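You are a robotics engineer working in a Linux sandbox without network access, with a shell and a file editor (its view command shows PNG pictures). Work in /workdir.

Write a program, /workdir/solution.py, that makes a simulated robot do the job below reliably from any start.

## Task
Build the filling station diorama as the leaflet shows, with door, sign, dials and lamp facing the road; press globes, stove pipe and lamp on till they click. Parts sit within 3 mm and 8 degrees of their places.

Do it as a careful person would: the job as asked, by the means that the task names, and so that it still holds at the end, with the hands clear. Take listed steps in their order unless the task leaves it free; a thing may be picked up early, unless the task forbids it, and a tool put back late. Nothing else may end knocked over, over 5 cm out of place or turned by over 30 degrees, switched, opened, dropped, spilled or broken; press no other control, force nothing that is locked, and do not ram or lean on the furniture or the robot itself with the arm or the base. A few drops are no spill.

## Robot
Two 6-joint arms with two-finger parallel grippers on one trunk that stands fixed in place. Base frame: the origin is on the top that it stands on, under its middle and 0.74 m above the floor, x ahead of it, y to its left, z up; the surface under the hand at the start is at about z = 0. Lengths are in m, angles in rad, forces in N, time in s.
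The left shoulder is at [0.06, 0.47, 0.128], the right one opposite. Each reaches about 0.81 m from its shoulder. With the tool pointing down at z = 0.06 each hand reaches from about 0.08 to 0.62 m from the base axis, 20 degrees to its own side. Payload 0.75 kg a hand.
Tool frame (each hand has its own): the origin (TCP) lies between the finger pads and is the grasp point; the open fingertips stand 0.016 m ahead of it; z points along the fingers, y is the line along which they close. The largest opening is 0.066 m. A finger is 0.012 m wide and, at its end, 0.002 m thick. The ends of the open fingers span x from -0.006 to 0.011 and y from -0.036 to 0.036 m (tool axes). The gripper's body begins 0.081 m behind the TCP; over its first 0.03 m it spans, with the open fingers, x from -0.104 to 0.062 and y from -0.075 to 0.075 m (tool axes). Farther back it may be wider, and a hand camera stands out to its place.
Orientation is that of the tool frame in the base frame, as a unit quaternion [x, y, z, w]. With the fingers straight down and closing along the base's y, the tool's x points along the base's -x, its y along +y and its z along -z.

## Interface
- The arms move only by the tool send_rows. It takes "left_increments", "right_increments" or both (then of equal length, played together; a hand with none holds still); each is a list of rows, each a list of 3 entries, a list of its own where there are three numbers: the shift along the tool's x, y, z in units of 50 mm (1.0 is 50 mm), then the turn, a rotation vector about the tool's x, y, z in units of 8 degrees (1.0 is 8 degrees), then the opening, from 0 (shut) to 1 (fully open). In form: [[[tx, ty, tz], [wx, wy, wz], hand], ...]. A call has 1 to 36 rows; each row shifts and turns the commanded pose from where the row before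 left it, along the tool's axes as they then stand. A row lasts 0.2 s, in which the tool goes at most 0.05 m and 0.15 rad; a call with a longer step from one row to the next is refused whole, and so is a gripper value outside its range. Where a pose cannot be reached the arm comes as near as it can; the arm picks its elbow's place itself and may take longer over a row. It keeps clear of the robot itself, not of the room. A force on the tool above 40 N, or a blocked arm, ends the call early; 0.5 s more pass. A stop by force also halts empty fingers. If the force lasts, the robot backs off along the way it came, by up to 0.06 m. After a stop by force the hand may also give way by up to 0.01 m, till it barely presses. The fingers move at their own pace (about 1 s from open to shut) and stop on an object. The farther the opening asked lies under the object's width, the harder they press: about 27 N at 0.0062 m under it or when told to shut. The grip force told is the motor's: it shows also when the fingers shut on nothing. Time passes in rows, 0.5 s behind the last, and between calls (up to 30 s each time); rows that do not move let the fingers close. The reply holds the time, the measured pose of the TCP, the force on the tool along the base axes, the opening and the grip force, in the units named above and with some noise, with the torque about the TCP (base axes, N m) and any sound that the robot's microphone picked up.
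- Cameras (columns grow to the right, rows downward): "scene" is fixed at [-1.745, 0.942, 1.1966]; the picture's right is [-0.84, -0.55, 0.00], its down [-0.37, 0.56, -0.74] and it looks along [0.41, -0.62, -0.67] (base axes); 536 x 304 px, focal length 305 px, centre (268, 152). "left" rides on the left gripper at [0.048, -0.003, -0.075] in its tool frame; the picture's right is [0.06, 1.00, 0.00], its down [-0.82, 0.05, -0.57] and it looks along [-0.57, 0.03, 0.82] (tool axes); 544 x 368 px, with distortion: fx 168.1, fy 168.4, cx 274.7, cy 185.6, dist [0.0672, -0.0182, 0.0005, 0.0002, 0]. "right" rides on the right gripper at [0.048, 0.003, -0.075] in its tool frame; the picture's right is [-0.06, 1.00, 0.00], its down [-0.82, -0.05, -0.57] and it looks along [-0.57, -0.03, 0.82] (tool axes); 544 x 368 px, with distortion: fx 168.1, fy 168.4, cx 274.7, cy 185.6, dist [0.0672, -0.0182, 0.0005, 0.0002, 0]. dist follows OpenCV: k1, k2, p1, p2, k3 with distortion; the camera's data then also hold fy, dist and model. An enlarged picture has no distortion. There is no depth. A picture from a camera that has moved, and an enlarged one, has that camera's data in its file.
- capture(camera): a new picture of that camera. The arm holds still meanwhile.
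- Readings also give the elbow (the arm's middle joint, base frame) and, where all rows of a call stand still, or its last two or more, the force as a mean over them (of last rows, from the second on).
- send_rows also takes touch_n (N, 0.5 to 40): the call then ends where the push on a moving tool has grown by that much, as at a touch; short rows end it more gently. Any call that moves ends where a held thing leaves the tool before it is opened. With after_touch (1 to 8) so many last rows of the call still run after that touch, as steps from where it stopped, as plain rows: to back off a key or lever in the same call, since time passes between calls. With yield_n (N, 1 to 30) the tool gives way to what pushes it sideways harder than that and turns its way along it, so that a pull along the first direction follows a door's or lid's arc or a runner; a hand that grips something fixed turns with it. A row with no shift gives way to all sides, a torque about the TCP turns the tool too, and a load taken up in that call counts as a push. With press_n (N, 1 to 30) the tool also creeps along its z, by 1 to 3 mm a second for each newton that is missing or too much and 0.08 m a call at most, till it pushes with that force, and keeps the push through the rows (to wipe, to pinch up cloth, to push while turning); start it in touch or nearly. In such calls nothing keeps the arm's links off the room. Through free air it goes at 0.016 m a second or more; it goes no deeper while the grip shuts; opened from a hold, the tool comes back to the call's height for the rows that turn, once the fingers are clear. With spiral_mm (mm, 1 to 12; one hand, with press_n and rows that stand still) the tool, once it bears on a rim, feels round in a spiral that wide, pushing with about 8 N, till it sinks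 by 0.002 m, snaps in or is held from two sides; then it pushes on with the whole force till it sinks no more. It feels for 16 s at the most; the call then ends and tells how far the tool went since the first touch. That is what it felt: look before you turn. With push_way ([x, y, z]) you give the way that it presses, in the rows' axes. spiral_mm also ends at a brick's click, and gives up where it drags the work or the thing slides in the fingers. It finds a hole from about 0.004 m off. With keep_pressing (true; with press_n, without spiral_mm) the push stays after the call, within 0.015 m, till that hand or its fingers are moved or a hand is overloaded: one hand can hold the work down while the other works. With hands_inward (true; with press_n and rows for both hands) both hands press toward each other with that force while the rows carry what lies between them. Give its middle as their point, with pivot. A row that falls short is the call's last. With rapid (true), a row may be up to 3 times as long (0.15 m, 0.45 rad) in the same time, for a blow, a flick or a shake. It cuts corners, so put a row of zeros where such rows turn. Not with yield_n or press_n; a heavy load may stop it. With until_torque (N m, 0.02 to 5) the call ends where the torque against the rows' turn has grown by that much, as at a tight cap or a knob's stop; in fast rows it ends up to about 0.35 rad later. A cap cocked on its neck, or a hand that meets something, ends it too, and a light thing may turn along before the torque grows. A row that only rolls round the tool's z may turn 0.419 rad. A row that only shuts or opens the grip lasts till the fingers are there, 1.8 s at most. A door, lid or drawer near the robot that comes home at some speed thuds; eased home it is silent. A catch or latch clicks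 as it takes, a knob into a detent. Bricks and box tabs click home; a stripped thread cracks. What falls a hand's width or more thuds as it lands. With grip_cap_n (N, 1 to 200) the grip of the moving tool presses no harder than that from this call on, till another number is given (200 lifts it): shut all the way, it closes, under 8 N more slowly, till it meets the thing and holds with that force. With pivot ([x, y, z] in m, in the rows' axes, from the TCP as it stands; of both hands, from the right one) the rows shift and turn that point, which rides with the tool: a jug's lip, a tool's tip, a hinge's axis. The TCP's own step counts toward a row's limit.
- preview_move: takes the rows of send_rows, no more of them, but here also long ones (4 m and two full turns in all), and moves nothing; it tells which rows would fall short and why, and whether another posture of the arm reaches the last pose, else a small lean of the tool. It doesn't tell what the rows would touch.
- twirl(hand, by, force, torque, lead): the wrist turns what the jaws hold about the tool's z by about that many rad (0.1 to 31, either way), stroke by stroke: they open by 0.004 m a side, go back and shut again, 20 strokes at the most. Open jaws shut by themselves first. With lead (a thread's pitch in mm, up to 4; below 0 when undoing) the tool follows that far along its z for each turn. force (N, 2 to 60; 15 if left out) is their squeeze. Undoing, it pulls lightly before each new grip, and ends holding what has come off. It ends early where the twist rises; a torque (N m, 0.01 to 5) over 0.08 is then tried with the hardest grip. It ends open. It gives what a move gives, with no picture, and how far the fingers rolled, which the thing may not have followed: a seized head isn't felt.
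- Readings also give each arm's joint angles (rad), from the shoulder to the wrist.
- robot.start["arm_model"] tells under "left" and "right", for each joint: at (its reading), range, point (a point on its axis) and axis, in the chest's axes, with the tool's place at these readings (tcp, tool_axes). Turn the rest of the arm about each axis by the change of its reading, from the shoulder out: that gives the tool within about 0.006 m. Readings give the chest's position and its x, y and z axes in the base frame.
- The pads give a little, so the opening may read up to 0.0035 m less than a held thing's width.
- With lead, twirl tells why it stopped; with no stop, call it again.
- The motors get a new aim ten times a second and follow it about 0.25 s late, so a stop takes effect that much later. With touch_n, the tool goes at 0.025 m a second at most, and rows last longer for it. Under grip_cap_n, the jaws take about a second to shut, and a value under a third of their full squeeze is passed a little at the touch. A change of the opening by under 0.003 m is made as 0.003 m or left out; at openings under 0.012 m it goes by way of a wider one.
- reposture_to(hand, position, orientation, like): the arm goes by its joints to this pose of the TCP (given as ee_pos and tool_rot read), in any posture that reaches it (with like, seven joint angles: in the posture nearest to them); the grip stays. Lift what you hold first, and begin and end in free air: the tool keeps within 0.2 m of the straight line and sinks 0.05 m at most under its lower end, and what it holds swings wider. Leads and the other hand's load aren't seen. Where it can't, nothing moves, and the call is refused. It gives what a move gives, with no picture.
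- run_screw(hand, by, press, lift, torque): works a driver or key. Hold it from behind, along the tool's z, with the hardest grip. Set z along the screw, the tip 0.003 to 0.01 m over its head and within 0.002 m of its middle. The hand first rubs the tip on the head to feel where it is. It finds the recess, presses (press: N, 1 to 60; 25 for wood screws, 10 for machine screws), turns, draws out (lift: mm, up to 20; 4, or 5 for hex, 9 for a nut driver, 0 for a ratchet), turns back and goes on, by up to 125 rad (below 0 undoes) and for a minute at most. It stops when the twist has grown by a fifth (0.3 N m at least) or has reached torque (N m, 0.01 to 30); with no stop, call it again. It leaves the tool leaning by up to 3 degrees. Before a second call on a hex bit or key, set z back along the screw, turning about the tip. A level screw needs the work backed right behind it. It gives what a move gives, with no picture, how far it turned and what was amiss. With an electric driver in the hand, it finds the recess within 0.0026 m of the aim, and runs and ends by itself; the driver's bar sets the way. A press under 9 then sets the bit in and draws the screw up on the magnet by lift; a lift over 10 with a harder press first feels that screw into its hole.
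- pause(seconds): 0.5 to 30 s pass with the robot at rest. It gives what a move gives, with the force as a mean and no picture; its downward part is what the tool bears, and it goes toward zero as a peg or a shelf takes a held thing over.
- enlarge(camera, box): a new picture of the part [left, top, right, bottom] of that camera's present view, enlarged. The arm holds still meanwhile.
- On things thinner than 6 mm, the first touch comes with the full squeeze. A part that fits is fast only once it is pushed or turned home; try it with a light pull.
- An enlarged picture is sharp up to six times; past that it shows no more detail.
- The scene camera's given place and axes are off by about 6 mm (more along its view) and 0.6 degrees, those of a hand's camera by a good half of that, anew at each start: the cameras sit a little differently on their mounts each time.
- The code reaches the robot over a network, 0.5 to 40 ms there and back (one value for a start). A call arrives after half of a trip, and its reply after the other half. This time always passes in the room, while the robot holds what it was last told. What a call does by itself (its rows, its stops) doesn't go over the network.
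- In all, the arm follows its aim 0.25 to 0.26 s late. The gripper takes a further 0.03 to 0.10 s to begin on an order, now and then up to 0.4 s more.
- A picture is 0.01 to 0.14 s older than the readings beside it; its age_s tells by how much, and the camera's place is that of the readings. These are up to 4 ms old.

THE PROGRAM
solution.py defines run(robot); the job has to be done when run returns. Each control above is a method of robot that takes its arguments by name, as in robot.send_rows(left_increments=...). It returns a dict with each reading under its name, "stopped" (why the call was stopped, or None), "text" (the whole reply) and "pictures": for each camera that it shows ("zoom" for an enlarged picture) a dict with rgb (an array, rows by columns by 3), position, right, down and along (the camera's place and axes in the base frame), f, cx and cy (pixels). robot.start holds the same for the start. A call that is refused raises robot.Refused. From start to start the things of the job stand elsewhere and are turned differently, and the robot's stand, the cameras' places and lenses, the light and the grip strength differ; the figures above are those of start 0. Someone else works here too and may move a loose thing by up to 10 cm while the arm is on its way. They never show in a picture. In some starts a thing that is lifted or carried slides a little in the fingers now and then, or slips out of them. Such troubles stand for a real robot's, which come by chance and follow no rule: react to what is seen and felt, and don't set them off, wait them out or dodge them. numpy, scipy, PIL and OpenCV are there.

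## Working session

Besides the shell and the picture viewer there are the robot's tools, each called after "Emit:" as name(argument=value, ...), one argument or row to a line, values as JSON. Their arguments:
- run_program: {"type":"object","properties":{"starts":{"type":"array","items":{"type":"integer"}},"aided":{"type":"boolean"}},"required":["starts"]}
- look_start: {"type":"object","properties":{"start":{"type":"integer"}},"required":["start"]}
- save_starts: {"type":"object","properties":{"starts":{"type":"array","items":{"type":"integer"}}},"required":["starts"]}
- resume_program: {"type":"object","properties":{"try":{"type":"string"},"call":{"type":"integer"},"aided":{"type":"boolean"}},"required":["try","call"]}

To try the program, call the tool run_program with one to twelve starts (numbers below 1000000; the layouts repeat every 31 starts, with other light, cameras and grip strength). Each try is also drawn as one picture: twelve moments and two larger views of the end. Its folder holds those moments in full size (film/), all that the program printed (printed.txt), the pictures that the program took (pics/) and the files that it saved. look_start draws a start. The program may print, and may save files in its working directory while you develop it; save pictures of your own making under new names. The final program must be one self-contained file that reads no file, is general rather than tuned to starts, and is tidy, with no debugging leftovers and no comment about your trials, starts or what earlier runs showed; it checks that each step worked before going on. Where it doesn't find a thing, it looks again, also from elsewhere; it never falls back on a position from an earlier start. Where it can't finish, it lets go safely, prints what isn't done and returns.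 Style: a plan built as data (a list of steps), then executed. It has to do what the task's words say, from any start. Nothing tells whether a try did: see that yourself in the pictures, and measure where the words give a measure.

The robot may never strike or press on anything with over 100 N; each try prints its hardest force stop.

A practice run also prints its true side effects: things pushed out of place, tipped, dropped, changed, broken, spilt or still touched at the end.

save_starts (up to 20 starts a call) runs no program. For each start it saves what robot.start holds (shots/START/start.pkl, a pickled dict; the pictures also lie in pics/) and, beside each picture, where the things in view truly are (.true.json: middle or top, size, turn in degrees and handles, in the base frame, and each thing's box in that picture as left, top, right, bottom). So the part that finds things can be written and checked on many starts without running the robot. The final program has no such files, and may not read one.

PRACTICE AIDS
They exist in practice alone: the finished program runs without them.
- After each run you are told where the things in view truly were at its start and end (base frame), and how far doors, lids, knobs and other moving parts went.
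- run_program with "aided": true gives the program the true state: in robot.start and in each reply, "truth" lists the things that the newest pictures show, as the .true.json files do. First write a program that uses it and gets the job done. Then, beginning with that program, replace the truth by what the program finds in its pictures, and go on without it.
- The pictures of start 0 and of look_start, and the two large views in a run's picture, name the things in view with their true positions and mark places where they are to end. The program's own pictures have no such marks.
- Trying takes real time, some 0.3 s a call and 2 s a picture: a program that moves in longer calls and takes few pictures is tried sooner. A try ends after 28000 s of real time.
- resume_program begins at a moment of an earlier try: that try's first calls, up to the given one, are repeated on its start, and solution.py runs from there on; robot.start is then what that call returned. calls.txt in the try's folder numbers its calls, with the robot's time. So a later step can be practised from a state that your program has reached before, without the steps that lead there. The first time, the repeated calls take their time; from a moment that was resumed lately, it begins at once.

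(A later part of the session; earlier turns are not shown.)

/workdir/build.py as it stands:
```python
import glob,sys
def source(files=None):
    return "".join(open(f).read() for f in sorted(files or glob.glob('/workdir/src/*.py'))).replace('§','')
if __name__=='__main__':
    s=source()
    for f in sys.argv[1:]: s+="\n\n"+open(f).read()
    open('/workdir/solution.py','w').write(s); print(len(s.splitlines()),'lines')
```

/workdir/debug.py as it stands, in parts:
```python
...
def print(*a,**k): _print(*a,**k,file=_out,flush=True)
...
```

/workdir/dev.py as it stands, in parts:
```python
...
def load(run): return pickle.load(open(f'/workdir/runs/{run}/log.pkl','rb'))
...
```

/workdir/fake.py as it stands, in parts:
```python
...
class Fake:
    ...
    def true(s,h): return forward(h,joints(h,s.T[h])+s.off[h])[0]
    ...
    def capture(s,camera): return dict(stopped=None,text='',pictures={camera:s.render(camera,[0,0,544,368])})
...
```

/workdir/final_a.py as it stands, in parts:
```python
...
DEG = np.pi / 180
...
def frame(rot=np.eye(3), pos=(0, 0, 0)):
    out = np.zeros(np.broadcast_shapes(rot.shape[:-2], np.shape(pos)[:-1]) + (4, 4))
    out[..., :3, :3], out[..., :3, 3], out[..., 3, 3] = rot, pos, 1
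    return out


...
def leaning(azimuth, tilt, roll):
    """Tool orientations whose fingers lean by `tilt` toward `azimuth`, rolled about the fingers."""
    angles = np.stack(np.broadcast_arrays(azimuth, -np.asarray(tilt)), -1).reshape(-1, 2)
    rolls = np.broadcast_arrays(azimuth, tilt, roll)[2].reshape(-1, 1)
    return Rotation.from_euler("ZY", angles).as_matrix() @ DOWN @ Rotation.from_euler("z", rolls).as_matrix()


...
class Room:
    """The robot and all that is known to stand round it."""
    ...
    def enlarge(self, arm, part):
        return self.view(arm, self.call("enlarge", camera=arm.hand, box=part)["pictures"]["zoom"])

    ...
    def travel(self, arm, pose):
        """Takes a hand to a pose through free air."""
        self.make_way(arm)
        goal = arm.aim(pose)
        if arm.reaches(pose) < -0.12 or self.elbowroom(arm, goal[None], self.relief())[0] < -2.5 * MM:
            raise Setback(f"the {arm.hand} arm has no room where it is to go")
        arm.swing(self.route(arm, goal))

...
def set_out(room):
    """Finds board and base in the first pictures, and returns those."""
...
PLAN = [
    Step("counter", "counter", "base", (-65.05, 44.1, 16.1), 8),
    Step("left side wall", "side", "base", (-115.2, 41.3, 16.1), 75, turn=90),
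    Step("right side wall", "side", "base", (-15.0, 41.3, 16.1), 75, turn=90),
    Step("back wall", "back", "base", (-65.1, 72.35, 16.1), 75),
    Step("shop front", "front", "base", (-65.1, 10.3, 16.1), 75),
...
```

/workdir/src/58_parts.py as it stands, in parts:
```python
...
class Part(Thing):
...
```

Emit:
run_program(
  starts=[64,70,73,75,47,79,80,83,53,55],
)

```text
start 64: the program ran to its end; ended at 1260 s after 741 calls; force stops 0; side effects: none; picture: runs/028_start64/film.png
truly, at the start (base frame, m): shop counter middle [0.177, 0.4, 0.01], turned 7.0 degrees; brick back wall middle [0.427, 0.311, 0.047], turned -90.0 degrees; brick side wall middle [0.355, 0.336, 0.047], turned -90.0 degrees; brick side wall middle [0.283, 0.336, 0.047], turned -90.0 degrees; shop front middle [0.295, 0.216, 0.047], turned 0.0 degrees; flat roof middle [0.407, -0.259, 0.02], turned -88.0 degrees; garage sign middle [0.427, 0.201, 0.024], turned -90.0 degrees; pump island middle [0.286, -0.255, 0.019], turned 64.0 degrees; red petrol pump middle [0.2, -0.073, 0.04], turned -21.0 degrees; oil drum middle [0.22, -0.336, 0.025], turned -54.0 degrees; picket fence middle [0.197, 0.196, 0.029], turned -90.0 degrees; stove pipe middle [0.289, -0.374, 0.017], turned 165.0 degrees; pump globe middle [0.289, 0.162, 0.018], turned -11.0 degrees; street lamp middle [0.343, -0.398, 0.013], turned -85.0 degrees; diorama base middle [0.325, -0.009, 0.059], turned -90.0 degrees; blue project board middle [0.315, -0.009, 0.01], turned -90.0 degrees
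truly, at the end (base frame, m): brick side wall middle [0.367, 0.006, 0.063], turned 180.0 degrees; shop front middle [0.335, 0.055, 0.063], turned -90.0 degrees; flat roof middle [0.366, 0.056, 0.112], turned -90.0 degrees; garage sign middle [0.335, 0.055, 0.125], turned -90.0 degrees; pump island middle [0.279, -0.064, 0.035], turned 90.0 degrees; red petrol pump middle [0.279, -0.041, 0.067], turned -90.0 degrees; yellow petrol pump middle [0.279, -0.087, 0.067], turned -90.0 degrees; oil drum middle [0.371, -0.042, 0.041], turned 146.0 degrees; picket fence middle [0.401, -0.089, 0.045], turned -90.0 degrees; stove pipe middle [0.386, 0.016, 0.129], turned 107.0 degrees; pump globe middle [0.279, -0.041, 0.104], turned 121.0 degrees; pump globe middle [0.279, -0.087, 0.104], turned -14.0 degrees; street lamp middle [0.337, -0.127, 0.078], turned -90.0 degrees
The filling station is built.

start 70: the program ran to its end; ended at 1211 s after 740 calls; force stops 0; side effects: none; picture: runs/028_start70/film.png
truly, at the start (base frame, m): shop counter middle [0.444, 0.324, 0.024], turned 81.0 degrees; brick back wall middle [0.477, 0.311, 0.047], turned -90.0 degrees; brick side wall middle [0.405, 0.336, 0.047], turned -90.0 degrees; brick side wall middle [0.333, 0.336, 0.047], turned -90.0 degrees; shop front middle [0.345, 0.216, 0.047], turned 0.0 degrees; flat roof middle [0.457, -0.259, 0.02], turned -88.0 degrees; garage sign middle [0.477, 0.201, 0.024], turned -90.0 degrees; pump island middle [0.36, -0.254, 0.019], turned 86.0 degrees; red petrol pump middle [0.241, -0.064, 0.04], turned 44.0 degrees; yellow petrol pump middle [0.239, -0.027, 0.04], turned 10.0 degrees; oil drum middle [0.236, -0.32, 0.025], turned 145.0 degrees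; picket fence middle [0.247, 0.196, 0.029], turned -90.0 degrees; stove pipe middle [0.269, -0.424, 0.008], turned -75.0 degrees; pump globe middle [0.198, 0.214, 0.013], turned -118.0 degrees; pump globe middle [0.193, -0.091, 0.009], turned -18.0 degrees; street lamp middle [0.471, -0.386, 0.013], turned -75.0 degrees
truly, at the end (base frame, m): shop counter middle [0.419, 0.057, 0.04], turned 90.0 degrees; brick side wall middle [0.416, 0.106, 0.063], turned -180.0 degrees; brick side wall middle [0.416, 0.007, 0.063], turned 180.0 degrees; shop front middle [0.385, 0.057, 0.063], turned -90.0 degrees; flat roof middle [0.416, 0.057, 0.112], turned -90.0 degrees; garage sign middle [0.385, 0.057, 0.125], turned -90.0 degrees; pump island middle [0.329, -0.064, 0.035], turned -90.0 degrees; red petrol pump middle [0.33, -0.041, 0.067], turned -90.0 degrees; yellow petrol pump middle [0.33, -0.086, 0.067], turned -90.0 degrees; oil drum middle [0.421, -0.041, 0.041], turned -10.0 degrees; picket fence middle [0.451, -0.089, 0.045], turned -90.0 degrees; stove pipe middle [0.436, 0.017, 0.129], turned -42.0 degrees; pump globe middle [0.33, -0.041, 0.104], turned 19.0 degrees; pump globe middle [0.33, -0.086, 0.104], turned 34.0 degrees; street lamp middle [0.387, -0.127, 0.078], turned -91.0 degrees
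Setback: the red pump's globe is not where it was thought to be.
The filling station is built.

start 73: the program ran to its end; ended at 1091 s after 685 calls; force stops 0; side effects: none; picture: runs/028_start73/film.png
truly, at the start (base frame, m): shop counter middle [0.298, 0.358, 0.01], turned -43.0 degrees; brick back wall middle [0.477, 0.261, 0.047], turned -90.0 degrees; brick side wall middle [0.405, 0.286, 0.047], turned -90.0 degrees; brick side wall middle [0.333, 0.286, 0.047], turned -90.0 degrees; shop front middle [0.345, 0.166, 0.047], turned 0.0 degrees; flat roof middle [0.457, -0.309, 0.02], turned -88.0 degrees; garage sign middle [0.477, 0.151, 0.024], turned -90.0 degrees; pump island middle [0.338, -0.274, 0.019], turned -15.0 degrees; red petrol pump middle [0.232, -0.287, 0.04], turned -124.0 degrees; yellow petrol pump middle [0.234, -0.18, 0.04], turned 2.0 degrees; oil drum middle [0.236, -0.426, 0.025], turned 17.0 degrees; picket fence middle [0.247, 0.146, 0.029], turned -90.0 degrees; stove pipe middle [0.375, -0.458, 0.013], turned -9.0 degrees; pump globe middle [0.191, 0.22, 0.009], turned 132.0 degrees; pump globe middle [0.225, -0.082, 0.018], turned -180.0 degrees; street lamp middle [0.38, -0.364, 0.017], turned 172.0 degrees
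truly, at the end (base frame, m): brick side wall middle [0.416, -0.044, 0.063], turned 180.0 degrees; shop front middle [0.385, 0.006, 0.063], turned -90.0 degrees; flat roof middle [0.416, 0.006, 0.112], turned -90.0 degrees; garage sign middle [0.384, 0.006, 0.125], turned -90.0 degrees; pump island middle [0.33, -0.114, 0.035], turned -90.0 degrees; red petrol pump middle [0.329, -0.091, 0.067], turned -90.0 degrees; yellow petrol pump middle [0.33, -0.137, 0.067], turned -90.0 degrees; oil drum middle [0.421, -0.091, 0.041], turned -117.0 degrees; picket fence middle [0.451, -0.139, 0.045], turned -90.0 degrees; stove pipe middle [0.436, -0.034, 0.129], turned 176.0 degrees; pump globe middle [0.33, -0.137, 0.104], turned 95.0 degrees; pump globe middle [0.329, -0.091, 0.104], turned -122.0 degrees; street lamp middle [0.387, -0.177, 0.078], turned -90.0 degrees; diorama base middle [0.375, -0.059, 0.059], turned -90.0 degrees; blue project board middle [0.365, -0.059, 0.01], turned -90.0 degrees
The filling station is built.

start 75: the program ran to its end; ended at 1215 s after 736 calls; force stops 0; side effects: none; picture: runs/028_start75/film.png
truly, at the start (base frame, m): shop counter middle [0.209, 0.413, 0.01], turned 2.0 degrees; brick back wall middle [0.427, 0.311, 0.047], turned -90.0 degrees; brick side wall middle [0.355, 0.336, 0.047], turned -90.0 degrees; brick side wall middle [0.283, 0.336, 0.047], turned -90.0 degrees; shop front middle [0.295, 0.216, 0.047], turned 0.0 degrees; flat roof middle [0.407, -0.259, 0.02], turned -88.0 degrees; garage sign middle [0.427, 0.201, 0.024], turned -90.0 degrees; pump island middle [0.287, -0.217, 0.019], turned -26.0 degrees; red petrol pump middle [0.191, -0.092, 0.04], turned -123.0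 degrees; yellow petrol pump middle [0.18, -0.142, 0.04], turned -24.0 degrees; stove pipe middle [0.265, -0.346, 0.017], turned 175.0 degrees; pump globe middle [0.282, 0.178, 0.018], turned 31.0 degrees; street lamp middle [0.322, -0.341, 0.017], turned 137.0 degrees; diorama base middle [0.325, -0.009, 0.059], turned -90.0 degrees; blue project board middle [0.315, -0.009, 0.01], turned -90.0 degrees; diorama leaflet middle [0.596, -0.042, 0.133], turned -90.0 degrees
truly, at the end (base frame, m): brick side wall middle [0.366, 0.106, 0.063], turned -1.0 degrees; brick side wall middle [0.367, 0.006, 0.063], turned 180.0 degrees; shop front middle [0.336, 0.056, 0.063], turned -90.0 degrees; flat roof middle [0.367, 0.056, 0.112], turned -90.0 degrees; garage sign middle [0.336, 0.055, 0.125], turned -90.0 degrees; pump island middle [0.279, -0.064, 0.035], turned -90.0 degrees; red petrol pump middle [0.279, -0.041, 0.067], turned -90.0 degrees; yellow petrol pump middle [0.28, -0.087, 0.067], turned -90.0 degrees; oil drum middle [0.372, -0.041, 0.041], turned -56.0 degrees; picket fence middle [0.402, -0.089, 0.045], turned -90.0 degrees; stove pipe middle [0.387, 0.016, 0.129], turned -165.0 degrees; pump globe middle [0.28, -0.087, 0.104], turned 24.0 degrees; pump globe middle [0.279, -0.041, 0.104], turned -119.0 degrees; street lamp middle [0.337, -0.127, 0.078], turned -89.0 degrees
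The filling station is built.

start 47: the program ran to its end; ended at 1103 s after 694 calls; force stops 0; side effects: none; picture: runs/028_start47/film.png
truly, at the start (base frame, m): shop counter middle [0.225, 0.394, 0.021], turned 100.0 degrees; brick back wall middle [0.477, 0.311, 0.047], turned -90.0 degrees; brick side wall middle [0.405, 0.336, 0.047], turned -90.0 degrees; brick side wall middle [0.333, 0.336, 0.047], turned -90.0 degrees; shop front middle [0.345, 0.216, 0.047], turned 0.0 degrees; flat roof middle [0.457, -0.259, 0.02], turned -88.0 degrees; garage sign middle [0.477, 0.201, 0.024], turned -90.0 degrees; pump island middle [0.36, -0.254, 0.019], turned 86.0 degrees; red petrol pump middle [0.244, -0.099, 0.04], turned -116.0 degrees; yellow petrol pump middle [0.168, -0.3, 0.011], turned 10.0 degrees; oil drum middle [0.236, -0.377, 0.025], turned -25.0 degrees; picket fence middle [0.247, 0.196, 0.029], turned -90.0 degrees; stove pipe middle [0.295, -0.409, 0.013], turned 151.0 degrees; pump globe middle [0.243, 0.014, 0.018], turned -143.0 degrees; pump globe middle [0.355, 0.261, 0.018], turned 69.0 degrees; street lamp middle [0.387, -0.388, 0.014], turned -94.0 degrees
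truly, at the end (base frame, m): shop counter middle [0.419, 0.056, 0.04], turned -90.0 degrees; brick back wall middle [0.448, 0.056, 0.063], turned 90.0 degrees; brick side wall middle [0.417, 0.106, 0.063], turned 180.0 degrees; brick side wall middle [0.416, 0.006, 0.063], turned 180.0 degrees; shop front middle [0.386, 0.056, 0.063], turned -90.0 degrees; flat roof middle [0.417, 0.056, 0.112], turned -90.0 degrees; garage sign middle [0.386, 0.056, 0.125], turned -90.0 degrees; pump island middle [0.329, -0.064, 0.035], turned -90.0 degrees; red petrol pump middle [0.329, -0.041, 0.067], turned -90.0 degrees; yellow petrol pump middle [0.33, -0.086, 0.067], turned -91.0 degrees; oil drum middle [0.421, -0.041, 0.041], turned 180.0 degrees; picket fence middle [0.452, -0.089, 0.045], turned -90.0 degrees; stove pipe middle [0.437, 0.016, 0.129], turned 158.0 degrees; pump globe middle [0.33, -0.086, 0.104], turned 105.0 degrees; pump globe middle [0.329, -0.041, 0.104], turned 77.0 degrees; street lamp middle [0.387, -0.127, 0.078], turned -90.0 degrees
The filling station is built.

start 79: the program ran to its end; ended at 1226 s after 733 calls; force stops 0; side effects: none; picture: runs/028_start79/film.png
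truly, at the start (base frame, m): shop counter middle [0.248, 0.279, 0.024], turned -108.0 degrees; brick back wall middle [0.477, 0.311, 0.047], turned -90.0 degrees; brick side wall middle [0.405, 0.336, 0.047], turned -90.0 degrees; brick side wall middle [0.333, 0.336, 0.047], turned -90.0 degrees; shop front middle [0.345, 0.216, 0.047], turned 0.0 degrees; flat roof middle [0.473, -0.238, 0.02], turned -87.0 degrees; garage sign middle [0.477, 0.201, 0.024], turned -90.0 degrees; pump island middle [0.36, -0.254, 0.019], turned 86.0 degrees; red petrol pump middle [0.222, -0.204, 0.04], turned 117.0 degrees; yellow petrol pump middle [0.307, -0.242, 0.04], turned -128.0 degrees; oil drum middle [0.344, -0.354, 0.025], turned 160.0 degrees; picket fence middle [0.247, 0.196, 0.029], turned -90.0 degrees; stove pipe middle [0.218, -0.409, 0.008], turned -96.0 degrees; pump globe middle [0.433, 0.212, 0.018], turned -105.0 degrees; pump globe middle [0.343, 0.16, 0.018], turned 121.0 degrees; street lamp middle [0.518, -0.368, 0.013], turned -8.0 degrees
truly, at the end (base frame, m): shop counter middle [0.419, 0.056, 0.04], turned 90.0 degrees; brick side wall middle [0.416, 0.106, 0.063], turned 180.0 degrees; brick side wall middle [0.416, 0.006, 0.063], turned 180.0 degrees; shop front middle [0.385, 0.056, 0.063], turned -90.0 degrees; flat roof middle [0.416, 0.057, 0.112], turned -90.0 degrees; garage sign middle [0.385, 0.057, 0.125], turned -90.0 degrees; pump island middle [0.329, -0.064, 0.035], turned -90.0 degrees; red petrol pump middle [0.329, -0.041, 0.067], turned -90.0 degrees; yellow petrol pump middle [0.329, -0.087, 0.067], turned -90.0 degrees; oil drum middle [0.421, -0.041, 0.041], turned -8.0 degrees; picket fence middle [0.451, -0.089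, 0.045], turned -90.0 degrees; stove pipe middle [0.436, 0.017, 0.129], turned 81.0 degrees; pump globe middle [0.329, -0.041, 0.104], turned 89.0 degrees; pump globe middle [0.329, -0.087, 0.104], turned 102.0 degrees; street lamp middle [0.387, -0.127, 0.078], turned -89.0 degrees
Setback: the lamp is not where it was thought to be.
The filling station is built.

start 80: the program ran to its end; ended at 1086 s after 699 calls; force stops 0; side effects: none; picture: runs/028_start80/film.png
truly, at the start (base frame, m): brick back wall middle [0.427, 0.211, 0.047], turned -90.0 degrees; brick side wall middle [0.355, 0.236, 0.047], turned -90.0 degrees; brick side wall middle [0.283, 0.236, 0.047], turned -90.0 degrees; shop front middle [0.295, 0.116, 0.047], turned 0.0 degrees; flat roof middle [0.373, -0.393, 0.02], turned -95.0 degrees; garage sign middle [0.427, 0.101, 0.024], turned -90.0 degrees; pump island middle [0.197, -0.303, 0.019], turned 175.0 degrees; red petrol pump middle [0.184, -0.218, 0.04], turned -11.0 degrees; oil drum middle [0.241, -0.463, 0.025], turned -74.0 degrees; picket fence middle [0.197, 0.096, 0.029], turned -90.0 degrees; stove pipe middle [0.294, -0.416, 0.017], turned 117.0 degrees; street lamp middle [0.288, -0.478, 0.018], turned -82.0 degrees; diorama base middle [0.325, -0.109, 0.059], turned -90.0 degrees; blue project board middle [0.315, -0.109, 0.01], turned -90.0 degrees; diorama leaflet middle [0.587, -0.134, 0.133], turned -90.0 degrees
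truly, at the end (base frame, m): brick side wall middle [0.366, 0.006, 0.063], turned 179.0 degrees; brick side wall middle [0.366, -0.094, 0.063], turned 0.0 degrees; shop front middle [0.335, -0.044, 0.063], turned -90.0 degrees; flat roof middle [0.366, -0.044, 0.112], turned -90.0 degrees; garage sign middle [0.335, -0.044, 0.125], turned -90.0 degrees; pump island middle [0.279, -0.164, 0.035], turned 90.0 degrees; red petrol pump middle [0.28, -0.14, 0.067], turned -90.0 degrees; yellow petrol pump middle [0.279, -0.186, 0.067], turned -90.0 degrees; oil drum middle [0.372, -0.141, 0.041], turned -143.0 degrees; picket fence middle [0.401, -0.189, 0.045], turned -90.0 degrees; stove pipe middle [0.386, -0.084, 0.129], turned 74.0 degrees; pump globe middle [0.279, -0.186, 0.104], turned -3.0 degrees; pump globe middle [0.28, -0.14, 0.104], turned 71.0 degrees; street lamp middle [0.337, -0.226, 0.078], turned -92.0 degrees; diorama base middle [0.325, -0.109, 0.059], turned -90.0 degrees; blue project board middle [0.315, -0.109, 0.01], turned -90.0 degrees
The filling station is built.

start 83: the program ran to its end; ended at 1172 s after 726 calls; force stops 0; side effects: none; picture: runs/028_start83/film.png
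truly, at the start (base frame, m): shop counter middle [0.203, 0.363, 0.024], turned 133.0 degrees; brick back wall middle [0.427, 0.311, 0.047], turned -90.0 degrees; brick side wall middle [0.355, 0.336, 0.047], turned -90.0 degrees; brick side wall middle [0.283, 0.336, 0.047], turned -90.0 degrees; shop front middle [0.295, 0.216, 0.047], turned 0.0 degrees; flat roof middle [0.407, -0.259, 0.02], turned -88.0 degrees; garage sign middle [0.427, 0.201, 0.024], turned -90.0 degrees; pump island middle [0.31, -0.254, 0.019], turned 86.0 degrees; yellow petrol pump middle [0.194, -0.183, 0.04], turned -20.0 degrees; oil drum middle [0.376, -0.368, 0.025], turned 3.0 degrees; picket fence middle [0.197, 0.196, 0.029], turned -90.0 degrees; stove pipe middle [0.173, -0.381, 0.017], turned 33.0 degrees; pump globe middle [0.199, -0.223, 0.018], turned 153.0 degrees; street lamp middle [0.429, -0.368, 0.017], turned 140.0 degrees; diorama base middle [0.325, -0.009, 0.059], turned -90.0 degrees; blue project board middle [0.315, -0.009, 0.01], turned -90.0 degrees
truly, at the end (base frame, m): brick side wall middle [0.366, 0.006, 0.063], turned 180.0 degrees; shop front middle [0.335, 0.056, 0.063], turned -90.0 degrees; flat roof middle [0.366, 0.056, 0.112], turned -90.0 degrees; garage sign middle [0.334, 0.055, 0.125], turned -90.0 degrees; pump island middle [0.279, -0.064, 0.035], turned 90.0 degrees; red petrol pump middle [0.279, -0.041, 0.067], turned -90.0 degrees; yellow petrol pump middle [0.279, -0.086, 0.067], turned -90.0 degrees; oil drum middle [0.371, -0.041, 0.041], turned -163.0 degrees; picket fence middle [0.401, -0.088, 0.045], turned -90.0 degrees; stove pipe middle [0.386, 0.016, 0.129], turned 127.0 degrees; pump globe middle [0.279, -0.041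, 0.104], turned 120.0 degrees; pump globe middle [0.279, -0.086, 0.104], turned -126.0 degrees; street lamp middle [0.337, -0.127, 0.078], turned -89.0 degrees
The filling station is built.

start 53: the program ran to its end; ended at 1073 s after 711 calls; force stops 0; side effects: none; picture: runs/028_start53/film.png
truly, at the start (base frame, m): shop counter middle [0.225, 0.331, 0.024], turned -151.0 degrees; brick back wall middle [0.427, 0.311, 0.047], turned -90.0 degrees; brick side wall middle [0.355, 0.336, 0.047], turned -90.0 degrees; brick side wall middle [0.283, 0.336, 0.047], turned -90.0 degrees; shop front middle [0.295, 0.216, 0.047], turned 0.0 degrees; flat roof middle [0.407, -0.259, 0.02], turned -88.0 degrees; garage sign middle [0.427, 0.201, 0.024], turned -90.0 degrees; pump island middle [0.31, -0.254, 0.019], turned 86.0 degrees; red petrol pump middle [0.128, -0.23, 0.009], turned 79.0 degrees; yellow petrol pump middle [0.253, -0.237, 0.04], turned -89.0 degrees; picket fence middle [0.197, 0.196, 0.029], turned -90.0 degrees; stove pipe middle [0.444, -0.372, 0.017], turned 86.0 degrees; pump globe middle [0.212, -0.187, 0.018], turned 68.0 degrees; street lamp middle [0.262, -0.319, 0.017], turned 178.0 degrees; diorama base middle [0.325, -0.009, 0.059], turned -90.0 degrees; blue project board middle [0.315, -0.009, 0.01], turned -90.0 degrees
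truly, at the end (base frame, m): brick side wall middle [0.366, 0.006, 0.063], turned 180.0 degrees; brick side wall middle [0.367, 0.106, 0.063], turned 0.0 degrees; shop front middle [0.335, 0.056, 0.063], turned -90.0 degrees; flat roof middle [0.367, 0.056, 0.112], turned -90.0 degrees; garage sign middle [0.336, 0.056, 0.125], turned -89.0 degrees; pump island middle [0.279, -0.064, 0.035], turned -90.0 degrees; red petrol pump middle [0.279, -0.041, 0.067], turned -90.0 degrees; yellow petrol pump middle [0.279, -0.087, 0.067], turned -90.0 degrees; oil drum middle [0.371, -0.041, 0.041], turned -52.0 degrees; picket fence middle [0.401, -0.089, 0.045], turned -90.0 degrees; stove pipe middle [0.387, 0.016, 0.129], turned 94.0 degrees; pump globe middle [0.279, -0.087, 0.104], turned 105.0 degrees; pump globe middle [0.279, -0.041, 0.104], turned -119.0 degrees; street lamp middle [0.337, -0.127, 0.078], turned -89.0 degrees
The filling station is built.

start 55: the program ran to its end; ended at 1003 s after 616 calls; force stops 0; side effects: none; picture: runs/028_start55/film.png
truly, at the start (base frame, m): shop counter middle [0.154, 0.297, 0.021], turned 130.0 degrees; brick back wall middle [0.427, 0.311, 0.047], turned -90.0 degrees; brick side wall middle [0.355, 0.336, 0.047], turned -90.0 degrees; brick side wall middle [0.283, 0.336, 0.047], turned -90.0 degrees; shop front middle [0.295, 0.216, 0.047], turned 0.0 degrees; flat roof middle [0.407, -0.259, 0.02], turned -88.0 degrees; garage sign middle [0.427, 0.201, 0.024], turned -90.0 degrees; pump island middle [0.31, -0.254, 0.019], turned 86.0 degrees; red petrol pump middle [0.187, -0.256, 0.04], turned -53.0 degrees; yellow petrol pump middle [0.191, -0.086, 0.04], turned 44.0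 degrees; oil drum middle [0.171, -0.39, 0.025], turned -31.0 degrees; picket fence middle [0.197, 0.196, 0.029], turned -90.0 degrees; pump globe middle [0.193, 0.129, 0.018], turned 9.0 degrees; street lamp middle [0.316, -0.377, 0.013], turned -21.0 degrees; diorama base middle [0.325, -0.009, 0.059], turned -90.0 degrees; blue project board middle [0.315, -0.009, 0.01], turned -90.0 degrees
truly, at the end (base frame, m): shop counter middle [0.369, 0.057, 0.04], turned 90.0 degrees; brick back wall middle [0.397, 0.056, 0.063], turned 90.0 degrees; brick side wall middle [0.366, 0.006, 0.063], turned -180.0 degrees; shop front middle [0.335, 0.056, 0.063], turned -90.0 degrees; flat roof middle [0.366, 0.056, 0.112], turned -89.0 degrees; garage sign middle [0.335, 0.055, 0.125], turned -89.0 degrees; pump island middle [0.279, -0.064, 0.035], turned -90.0 degrees; red petrol pump middle [0.279, -0.041, 0.067], turned -89.0 degrees; yellow petrol pump middle [0.28, -0.086, 0.067], turned -90.0 degrees; oil drum middle [0.371, -0.041, 0.041], turned -143.0 degrees; picket fence middle [0.401, -0.089, 0.045], turned -90.0 degrees; stove pipe middle [0.386, 0.016, 0.129], turned -152.0 degrees; pump globe middle [0.279, -0.041, 0.104], turned 45.0 degrees; pump globe middle [0.28, -0.086, 0.104], turned -93.0 degrees; street lamp middle [0.337, -0.127, 0.078], turned -90.0 degrees
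The filling station is built.
```

```bash
cd /workdir && cat x6.py && sed -n 60,200p debug.py | cut -c1-260 && grep STEP runs/027_start57/dbg.txt | tr '\n' ';' && ls shots | head -40 | tr '\n' ' ' && python -c "
import json,glob
f=sorted(glob.glob('shots/3/pics/*.true.json')+glob.glob('shots/3/*.true.json'))[0]; print(f); d=json.load(open(f)); print(str(d)[:700])"
```

```text
def run(robot):
    import traceback
    robot=Recorder(robot,CK[1]); room=load_state(robot,'/workdir/runs/%s/ck/%d.pkl'%CK)
    try:
        for part in [p for p in room.parts if not p.placed][:COUNT]:
            install(room,part)
    except Exception: print(traceback.format_exc())
    stand_clear(room); print('END',_t(room),'cpu %.0f'%_time.process_time())
    _print('missing',[p.name for p in room.parts if not p.placed])
    finally: print('  confirm',_t(room),part.name,' '.join(_ex),'moved',(gap(part.pose,p,part.middle)*U6).round(1))
@_wrapf('find_roll')
def _(old,room,part,view):
    p=part.pose; old(room,part,view); a=np.degrees(rotvec(inv(p)@part.pose)[2])
    if a: print('  ROLL',_t(room),'%.0f'%a)
@_wrapf('clear_grips')
def _(old,room,part):
    r=old(room,part)
    if not r or (r[0]-part.grip)[2,3]>0: print('  clear_grips',_t(room),'%.1f'%((r[0]-part.grip)[2,3]*1e3) if r else 'NONE')
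    return r
@_wrap(Room,'regain')
def _(old,room,view,thing,*a,**k):
    p=thing.pose; f=old(room,view,thing,*a,**k); print('  regain',_t(room),_name(room,thing),'sup %.2f sh %.2f n %d'%(f.support,f.shape,f.count),'moved',(gap(thing.pose,p,thing.middle)*U6).round(1)); return f
@_wrap(Part,'weigh')
def _(old,p,e):
    r=old(p,e)
    if e: print('  weigh',p.name,'%.2f -> %.2f'%(e,p.odds),'REVERSED' if r else '')
    return r
@_wrap(Room,'stand_by')
def _(old,room,arm,t,d):
    old(room,arm,t,d); w=arm.pose[:3,3]-t.middle; print('  stand_by',_t(room),arm.hand,'az %.0f out %.0f up %.0f'%(np.degrees(np.arctan2(w[1],w[0])),norm(w[:2])*1e3,w[2]*1e3))
@_wrapf('seek')
def _(old,room,part,*a): old(room,part,*a); print('  seek',_t(room),part.name,'%.2f'%part.merit,(part.middle*1e3).round())
@_wrap(Arm,'loosen')
def _(old,arm,*a): print('  LOOSEN',_t(arm.room),arm.hand); old(arm,*a)
@_wrapf('install')
def _(old,room,part):
    print('STEP',_t(room),'cpu %.0f'%_time.process_time(),part.name); save_state(room); old(room,part)
    if not part.placed: print('FAILED',part.name)
@_wrap(Arm,'grip')
def _(old,arm,w,**k):
    p=arm.pose; r=old(arm,w,**k); print('  grip',_t(arm.room),'%.1f -> %.1f'%(w*1e3,arm.opening*1e3),'F',arm.room.robot.last[arm.hand+'_grasp_force'],'moved',(gap(inv(p)@arm.pose,np.eye(4),np.zeros(3))*U6).round(1)); return r
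@_wrap(Arm,'bear')
def _(old,arm,f,*a,**k):
    p=arm.pose; r=old(arm,f,*a,**k); print('  bear',_t(arm.room),f.round(),'read',arm.force,'moved',(gap(arm.pose,p,p[:3,3])*U6).round(1)); return r
@_wrap(Arm,'follow')
def _(old,arm,path,**k):
    r=old(arm,path,**k)
    if VERBOSE[0] and len(path)<12:
        e=arm.place_at(path[-1]); p=arm.place_at(arm.q); print('    mv',_t(arm.room),len(path),'off',(gap(p,e,e[:3,3])*U6).round(1),'F',arm.force)
    return r
for _n in ('peck','slide_home','faces_right','watch','press','check'):
    def _f(old,job,*a,_n=_n,**k):
      r='X'
      try: r=old(job,*a,**k); return r
      finally:
        jac,cov=job.room.belief.relative(job.part,job.part.host,job.part.pose[:3,3])
        print('  '+_n,_t(job.room),r,'offset',(job.offset*U6).round(1),'sd',(np.sqrt(np.diag(cov))*U6).round(2) if _n=='watch' else '')
    _wrap(Insertion,_n)(_f)
def _things(room): return [room.board,room.base]+[t for a in room.arms.values() for t in (a.camera,a.jaws)]+room.parts
def save_state(room):
    T=_things(room); S=dict(cov=room.belief.cov,local=[t.local for t in T],
      parts=[(p.name,p.found,p.placed,T.index(p.parent) if p.parent in T else None,p.rack and p.rack.pose) for p in room.parts],odds=[p.odds for p in room.parts],
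      arms=[{k:getattr(a,k) for k in('errors','mount','lead','parked','asked','q','lens')} for a in room.arms.values()])
    _os.makedirs('ck',exist_ok=True); _pickle.dump(S,open(f'ck/{room.robot.n}.pkl','wb'))
def load_state(robot,path):
    S=_pickle.load(open(path,'rb')); robot.start=dict(robot.start,pictures={h:a['lens'] for h,a in zip(HANDS,S['arms'])}); room=Room(robot)
    for s in PLAN: room.parts.append(Part(room,s))
    T=_things(room); by={r[0]:r for r in S['parts']}
    for p in room.parts: p.merit=1.; _,p.found,p.placed,k,r=by[p.name]; p.parent=None if k is None else T[k]; p.rack=None if r is None else Body(p.kind.rack,r)
    for p,o in zip(room.parts,S.get('odds',[])): p.odds=o
    for t,l in zip(T,S['local']): t.local=l
    room.base.parent=room.board; room.belief.cov=S['cov']
    for a,d in zip(room.arms.values(),S['arms']): a.__dict__.update(d); a.read(robot.start)
    room.bounds=[Body(keep_out_model(),room.board.pose),Body(trunk_model(),np.eye(4))]
    return room
STEP 37 t38 cpu 38 counter;STEP 94 t141 cpu 99 left side wall;STEP 135 t203 cpu 104 right side wall;STEP 172 t258 cpu 109 back wall;STEP 207 t308 cpu 115 shop front;STEP 241 t359 cpu 121 roof;STEP 277 t407 cpu 126 stove pipe;STEP 319 t469 cpu 133 sign;STEP 353 t522 cpu 140 oil drum;STEP 425 t666 cpu 201 fence;STEP 461 t727 cpu 207 pump island;STEP 503 t792 cpu 217 red pump;STEP 537 t844 cpu 222 yellow pump;STEP 571 t884 cpu 229 lamp;STEP 614 t953 cpu 241 red pump's globe;STEP 657 t1022 cpu 248 yellow pump's globe;0 1 10 11 12 13 14 15 16 17 18 19 2 20 21 22 23 24 25 26 27 28 29 3 30 4 5 6 7 8 9 shots/3/pics/000_left.true.json
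{'time_s': 0.0, 'things': [{'name': 'shop counter', 'centre': [0.225, 0.351, 0.024], 'size': [0.046, 0.02, 0.03], 'yaw': -94.0, 'tilt': 0, 'foot_top_z': [0.009, 0.039], 'box': [427, 20, 487, 50]}, {'name': 'brick back wall', 'centre': [0.427, 0.311, 0.047], 'size': [0.089, 0.005, 0.076], 'yaw': -90.0, 'tilt': 0, 'foot_top_z': [0.009, 0.085], 'box': [366, 164, 384, 172]}, {'name': 'brick side wall', 'centre': [0.355, 0.336, 0.047], 'size': [0.051, 0.005, 0.076], 'yaw': -90.0, 'tilt': 0, 'foot_top_z': [0.009, 0.085], 'box': [371, 128, 429, 152]}, {'name': 'brick side wall', 'centre': [0.283, 0.336, 0.047], 'size': [0.051, 0.005, 0.076], 'yaw': -90.0, 'tilt': 0, 'foot_top_z': [0.009, 0.085], 'b
```

Emit:
look_start(
  start=87,
)

```text
time: 0.0
left_ee_pos: [0.2795, 0.0713, 0.267]
left_tool_rot: [0.003, 1.0, 0.007, -0.004]
left_wrist_force: [-0.1, -0.2, 0.0]
left_torque: [0.0, -0.01, 0.02]
left_finger_gap: 0.066
left_grasp_force: 0.0
left_joint angles: [1.068, 0.396, 0.0, 0.888, 0.0, 1.874, 1.061]
left_elbow: [0.142, 0.3202, 0.382]
right_ee_pos: [0.3506, -0.2269, 0.2256]
right_tool_rot: [-0.002, 1.0, -0.006, -0.005]
right_wrist_force: [0.8, 0.9, 0.1]
right_torque: [0.0, -0.02, 0.02]
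right_finger_gap: 0.066
right_grasp_force: 0.1
right_joint angles: [0.698, 0.077, 0.0, 1.485, -0.002, 1.597, 0.693]
right_elbow: [0.123, -0.4167, 0.4231]
chest position: [0.0001, 0.0001, 0.1281]
chest axes: [[1.0, 0.0, 0.0], [0.0, 1.0, 0.0], [0.0, 0.0, 1.0]]
pictures: runs/029_start87/pics/000_scene.png, runs/029_start87/pics/000_right.png, runs/029_start87/pics/000_left.png
```

View /workdir/runs/029_start87/pics/000_right.png

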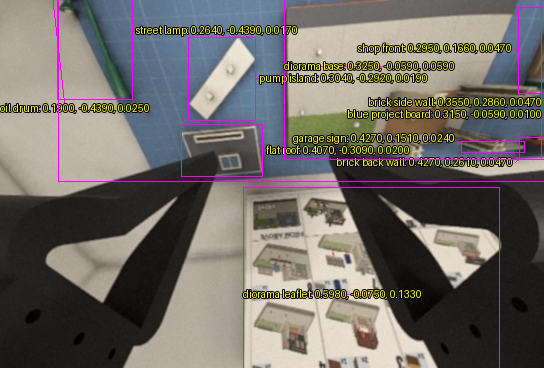

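```bash
cd /workdir && ls runs/028_start55/pics | wc -l; ls runs/028_start55/pics | head -20 | tr '\n' ' '; cat runs/028_start55/printed.txt; python - <<'E'
import glob,json,numpy as np
# pictures that look at the leaflet, per run
for run in ('028_start55','028_start80','028_start73','028_start70'):
    best=[]
    for f in glob.glob(f'runs/{run}/pics/*.json'):
        if 'true' in f: continue
        d=json.load(open(f))
        if not best: print(list(d)[:12])
        best.append(f)
    print(run,len(best))
E
```

```text
400
000_left.json 000_left.png 000_right.json 000_right.png 000_scene.json 000_scene.png 004_left.json 004_left.png 005_zoom.json 005_zoom.png 006_zoom.json 006_zoom.png 008_left.json 008_left.png 009_zoom.json 009_zoom.png 010_zoom.json 010_zoom.png 013_left.json 013_left.png The filling station is built.
['position', 'right', 'down', 'along', 'f', 'cx', 'cy', 'age_s']
028_start55 200
['position', 'right', 'down', 'along', 'f', 'cx', 'cy', 'age_s']
028_start80 228
['position', 'right', 'down', 'along', 'f', 'cx', 'cy', 'age_s']
028_start73 232
['position', 'right', 'down', 'along', 'f', 'cx', 'cy', 'age_s']
028_start70 245
```

```bash
cd /workdir && cat > x7.py <<'E'
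def run(robot):
    room=Room(robot)
    for s in PLAN: room.parts.append(Part(room,s))
    set_out(room)
    arm=room.arms['right']; m=room.board.middle
    room.travel(arm,frame(leaning(0,62*DEG,0)[0],[0.40,m[1]-0.03,0.30]))
    for k,b in enumerate(([136,0,408,184],[136,60,408,244])):
        im=robot.enlarge(camera='right',box=b)['pictures']['zoom']['rgb']; cv2.imwrite(f'leaf{k}.png',im[::-1,::-1,::-1])
    im=robot.capture(camera='right')['pictures']['right']['rgb']; cv2.imwrite('leafw.png',im[::-1,::-1,::-1])
E
python build.py x7.py
```

```text
2659 lines
```

Emit:
run_program(
  starts=[2],
)

```text
start 2: the program ran to its end; ended at 12 s after 5 calls; force stops 0; side effects: none; picture: runs/030_start2/film.png
truly, at the start (base frame, m): shop counter middle [0.176, 0.4, 0.01], turned 7.0 degrees; brick back wall middle [0.427, 0.311, 0.047], turned -90.0 degrees; brick side wall middle [0.355, 0.336, 0.047], turned -90.0 degrees; brick side wall middle [0.283, 0.336, 0.047], turned -90.0 degrees; shop front middle [0.295, 0.216, 0.047], turned 0.0 degrees; flat roof middle [0.407, -0.259, 0.02], turned -88.0 degrees; garage sign middle [0.427, 0.201, 0.024], turned -90.0 degrees; pump island middle [0.286, -0.255, 0.019], turned 64.0 degrees; red petrol pump middle [0.2, -0.073, 0.04], turned -21.0 degrees; yellow petrol pump middle [0.176, -0.115, 0.04], turned 43.0 degrees; oil drum middle [0.22, -0.336, 0.025], turned -54.0 degrees; stove pipe middle [0.289, -0.374, 0.017], turned 165.0 degrees; pump globe middle [0.289, 0.162, 0.018], turned -11.0 degrees; street lamp middle [0.343, -0.398, 0.013], turned -85.0 degrees; diorama base middle [0.325, -0.009, 0.059], turned -90.0 degrees; blue project board middle [0.315, -0.009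, 0.01], turned -90.0 degrees
truly, at the end (base frame, m): shop counter middle [0.176, 0.4, 0.01], turned 7.0 degrees; brick back wall middle [0.427, 0.311, 0.047], turned -90.0 degrees; brick side wall middle [0.355, 0.336, 0.047], turned -90.0 degrees; brick side wall middle [0.283, 0.336, 0.047], turned -90.0 degrees; shop front middle [0.295, 0.216, 0.047], turned 0.0 degrees; flat roof middle [0.407, -0.259, 0.02], turned -88.0 degrees; garage sign middle [0.427, 0.201, 0.024], turned -90.0 degrees; yellow petrol pump middle [0.176, -0.115, 0.04], turned 43.0 degrees; pump globe middle [0.289, 0.162, 0.018], turned -11.0 degrees; diorama leaflet middle [0.587, -0.055, 0.133], turned -90.0 degrees; diorama base middle [0.325, -0.009, 0.059], turned -90.0 degrees; blue project board middle [0.315, -0.009, 0.01], turned -90.0 degrees
```

```bash
cd /workdir && cp final_a.py solution.py && python -c "
import cv2,numpy as np
cv2.imwrite('v/a.png',np.hstack([cv2.imread('runs/030_start2/'+n+'.png') for n in ('leafw','leaf0','leaf1')]))"
```

```text
Traceback (most recent call last):
  File "<string>", line 3, in <module>
    cv2.imwrite('v/a.png',np.hstack([cv2.imread('runs/030_start2/'+n+'.png') for n in ('leafw','leaf0','leaf1')]))
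                          ~~~~~~~~~^^^^^^^^^^^^^^^^^^^^^^^^^^^^^^^^^^^^^^^^^^^^^^^^^^^^^^^^^^^^^^^^^^^^^^^^^^^^^^
ValueError: all the input array dimensions except for the concatenation axis must match exactly, but along dimension 0, the array at index 0 has size 368 and the array at index 1 has size 371
```

View /workdir/v/a.png

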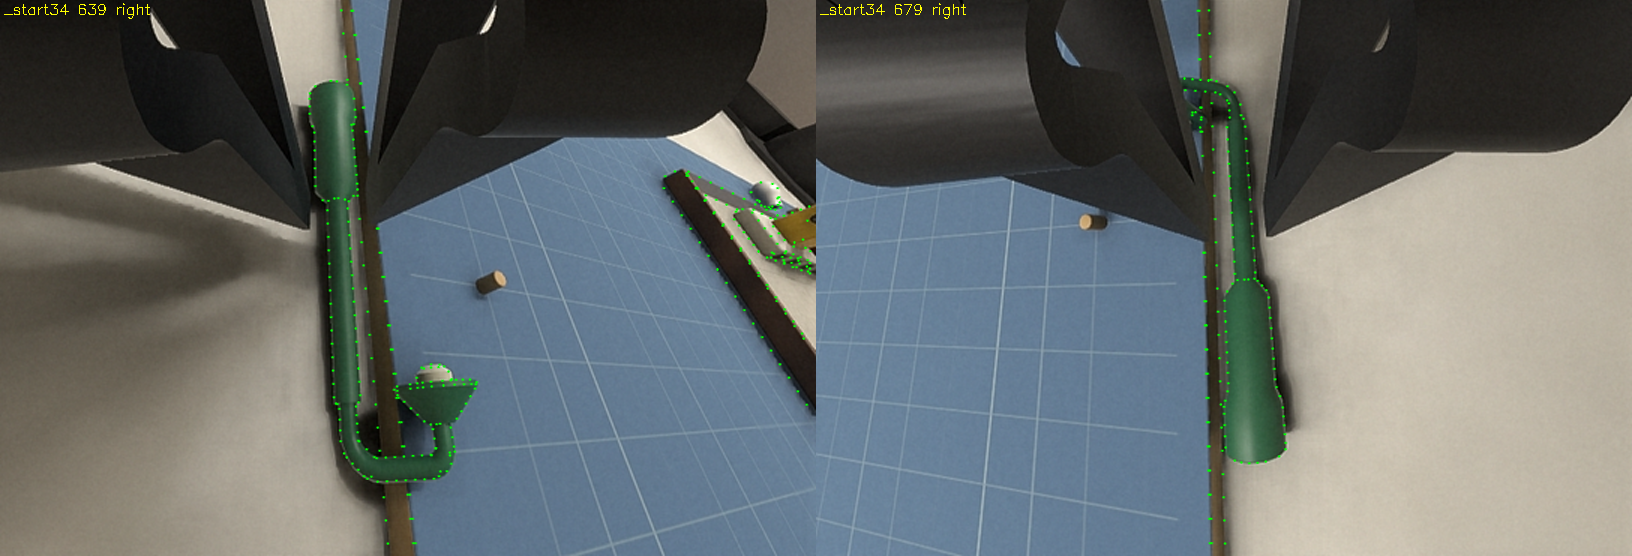

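```bash
cd /workdir && python -c "
import cv2,numpy as np
cv2.imwrite('v/a.png',np.hstack([cv2.imread('runs/030_start2/'+n+'.png')[:360] for n in ('leafw','leaf0','leaf1')]))"
```

```text
(no output)
```

View /workdir/v/a.png

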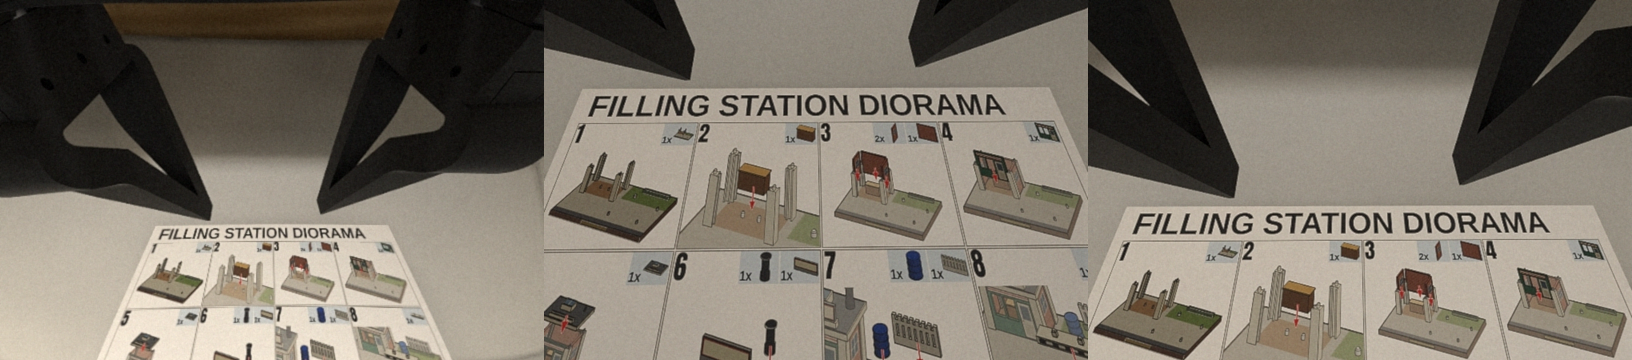

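```bash
cd /workdir && cat > x7.py <<'E'
def run(robot):
    room=Room(robot)
    for s in PLAN: room.parts.append(Part(room,s))
    set_out(room)
    arm=room.arms['right']; m=room.board.middle
    room.travel(arm,frame(leaning(0,28*DEG,0)[0],[0.40,m[1]-0.02,0.24]))
    im=robot.enlarge(camera='right',box=[150,0,400,170])['pictures']['zoom']['rgb']; cv2.imwrite('leaf0.png',im[::-1,::-1,::-1])
E
python build.py x7.py
```

```text
2657 lines
```

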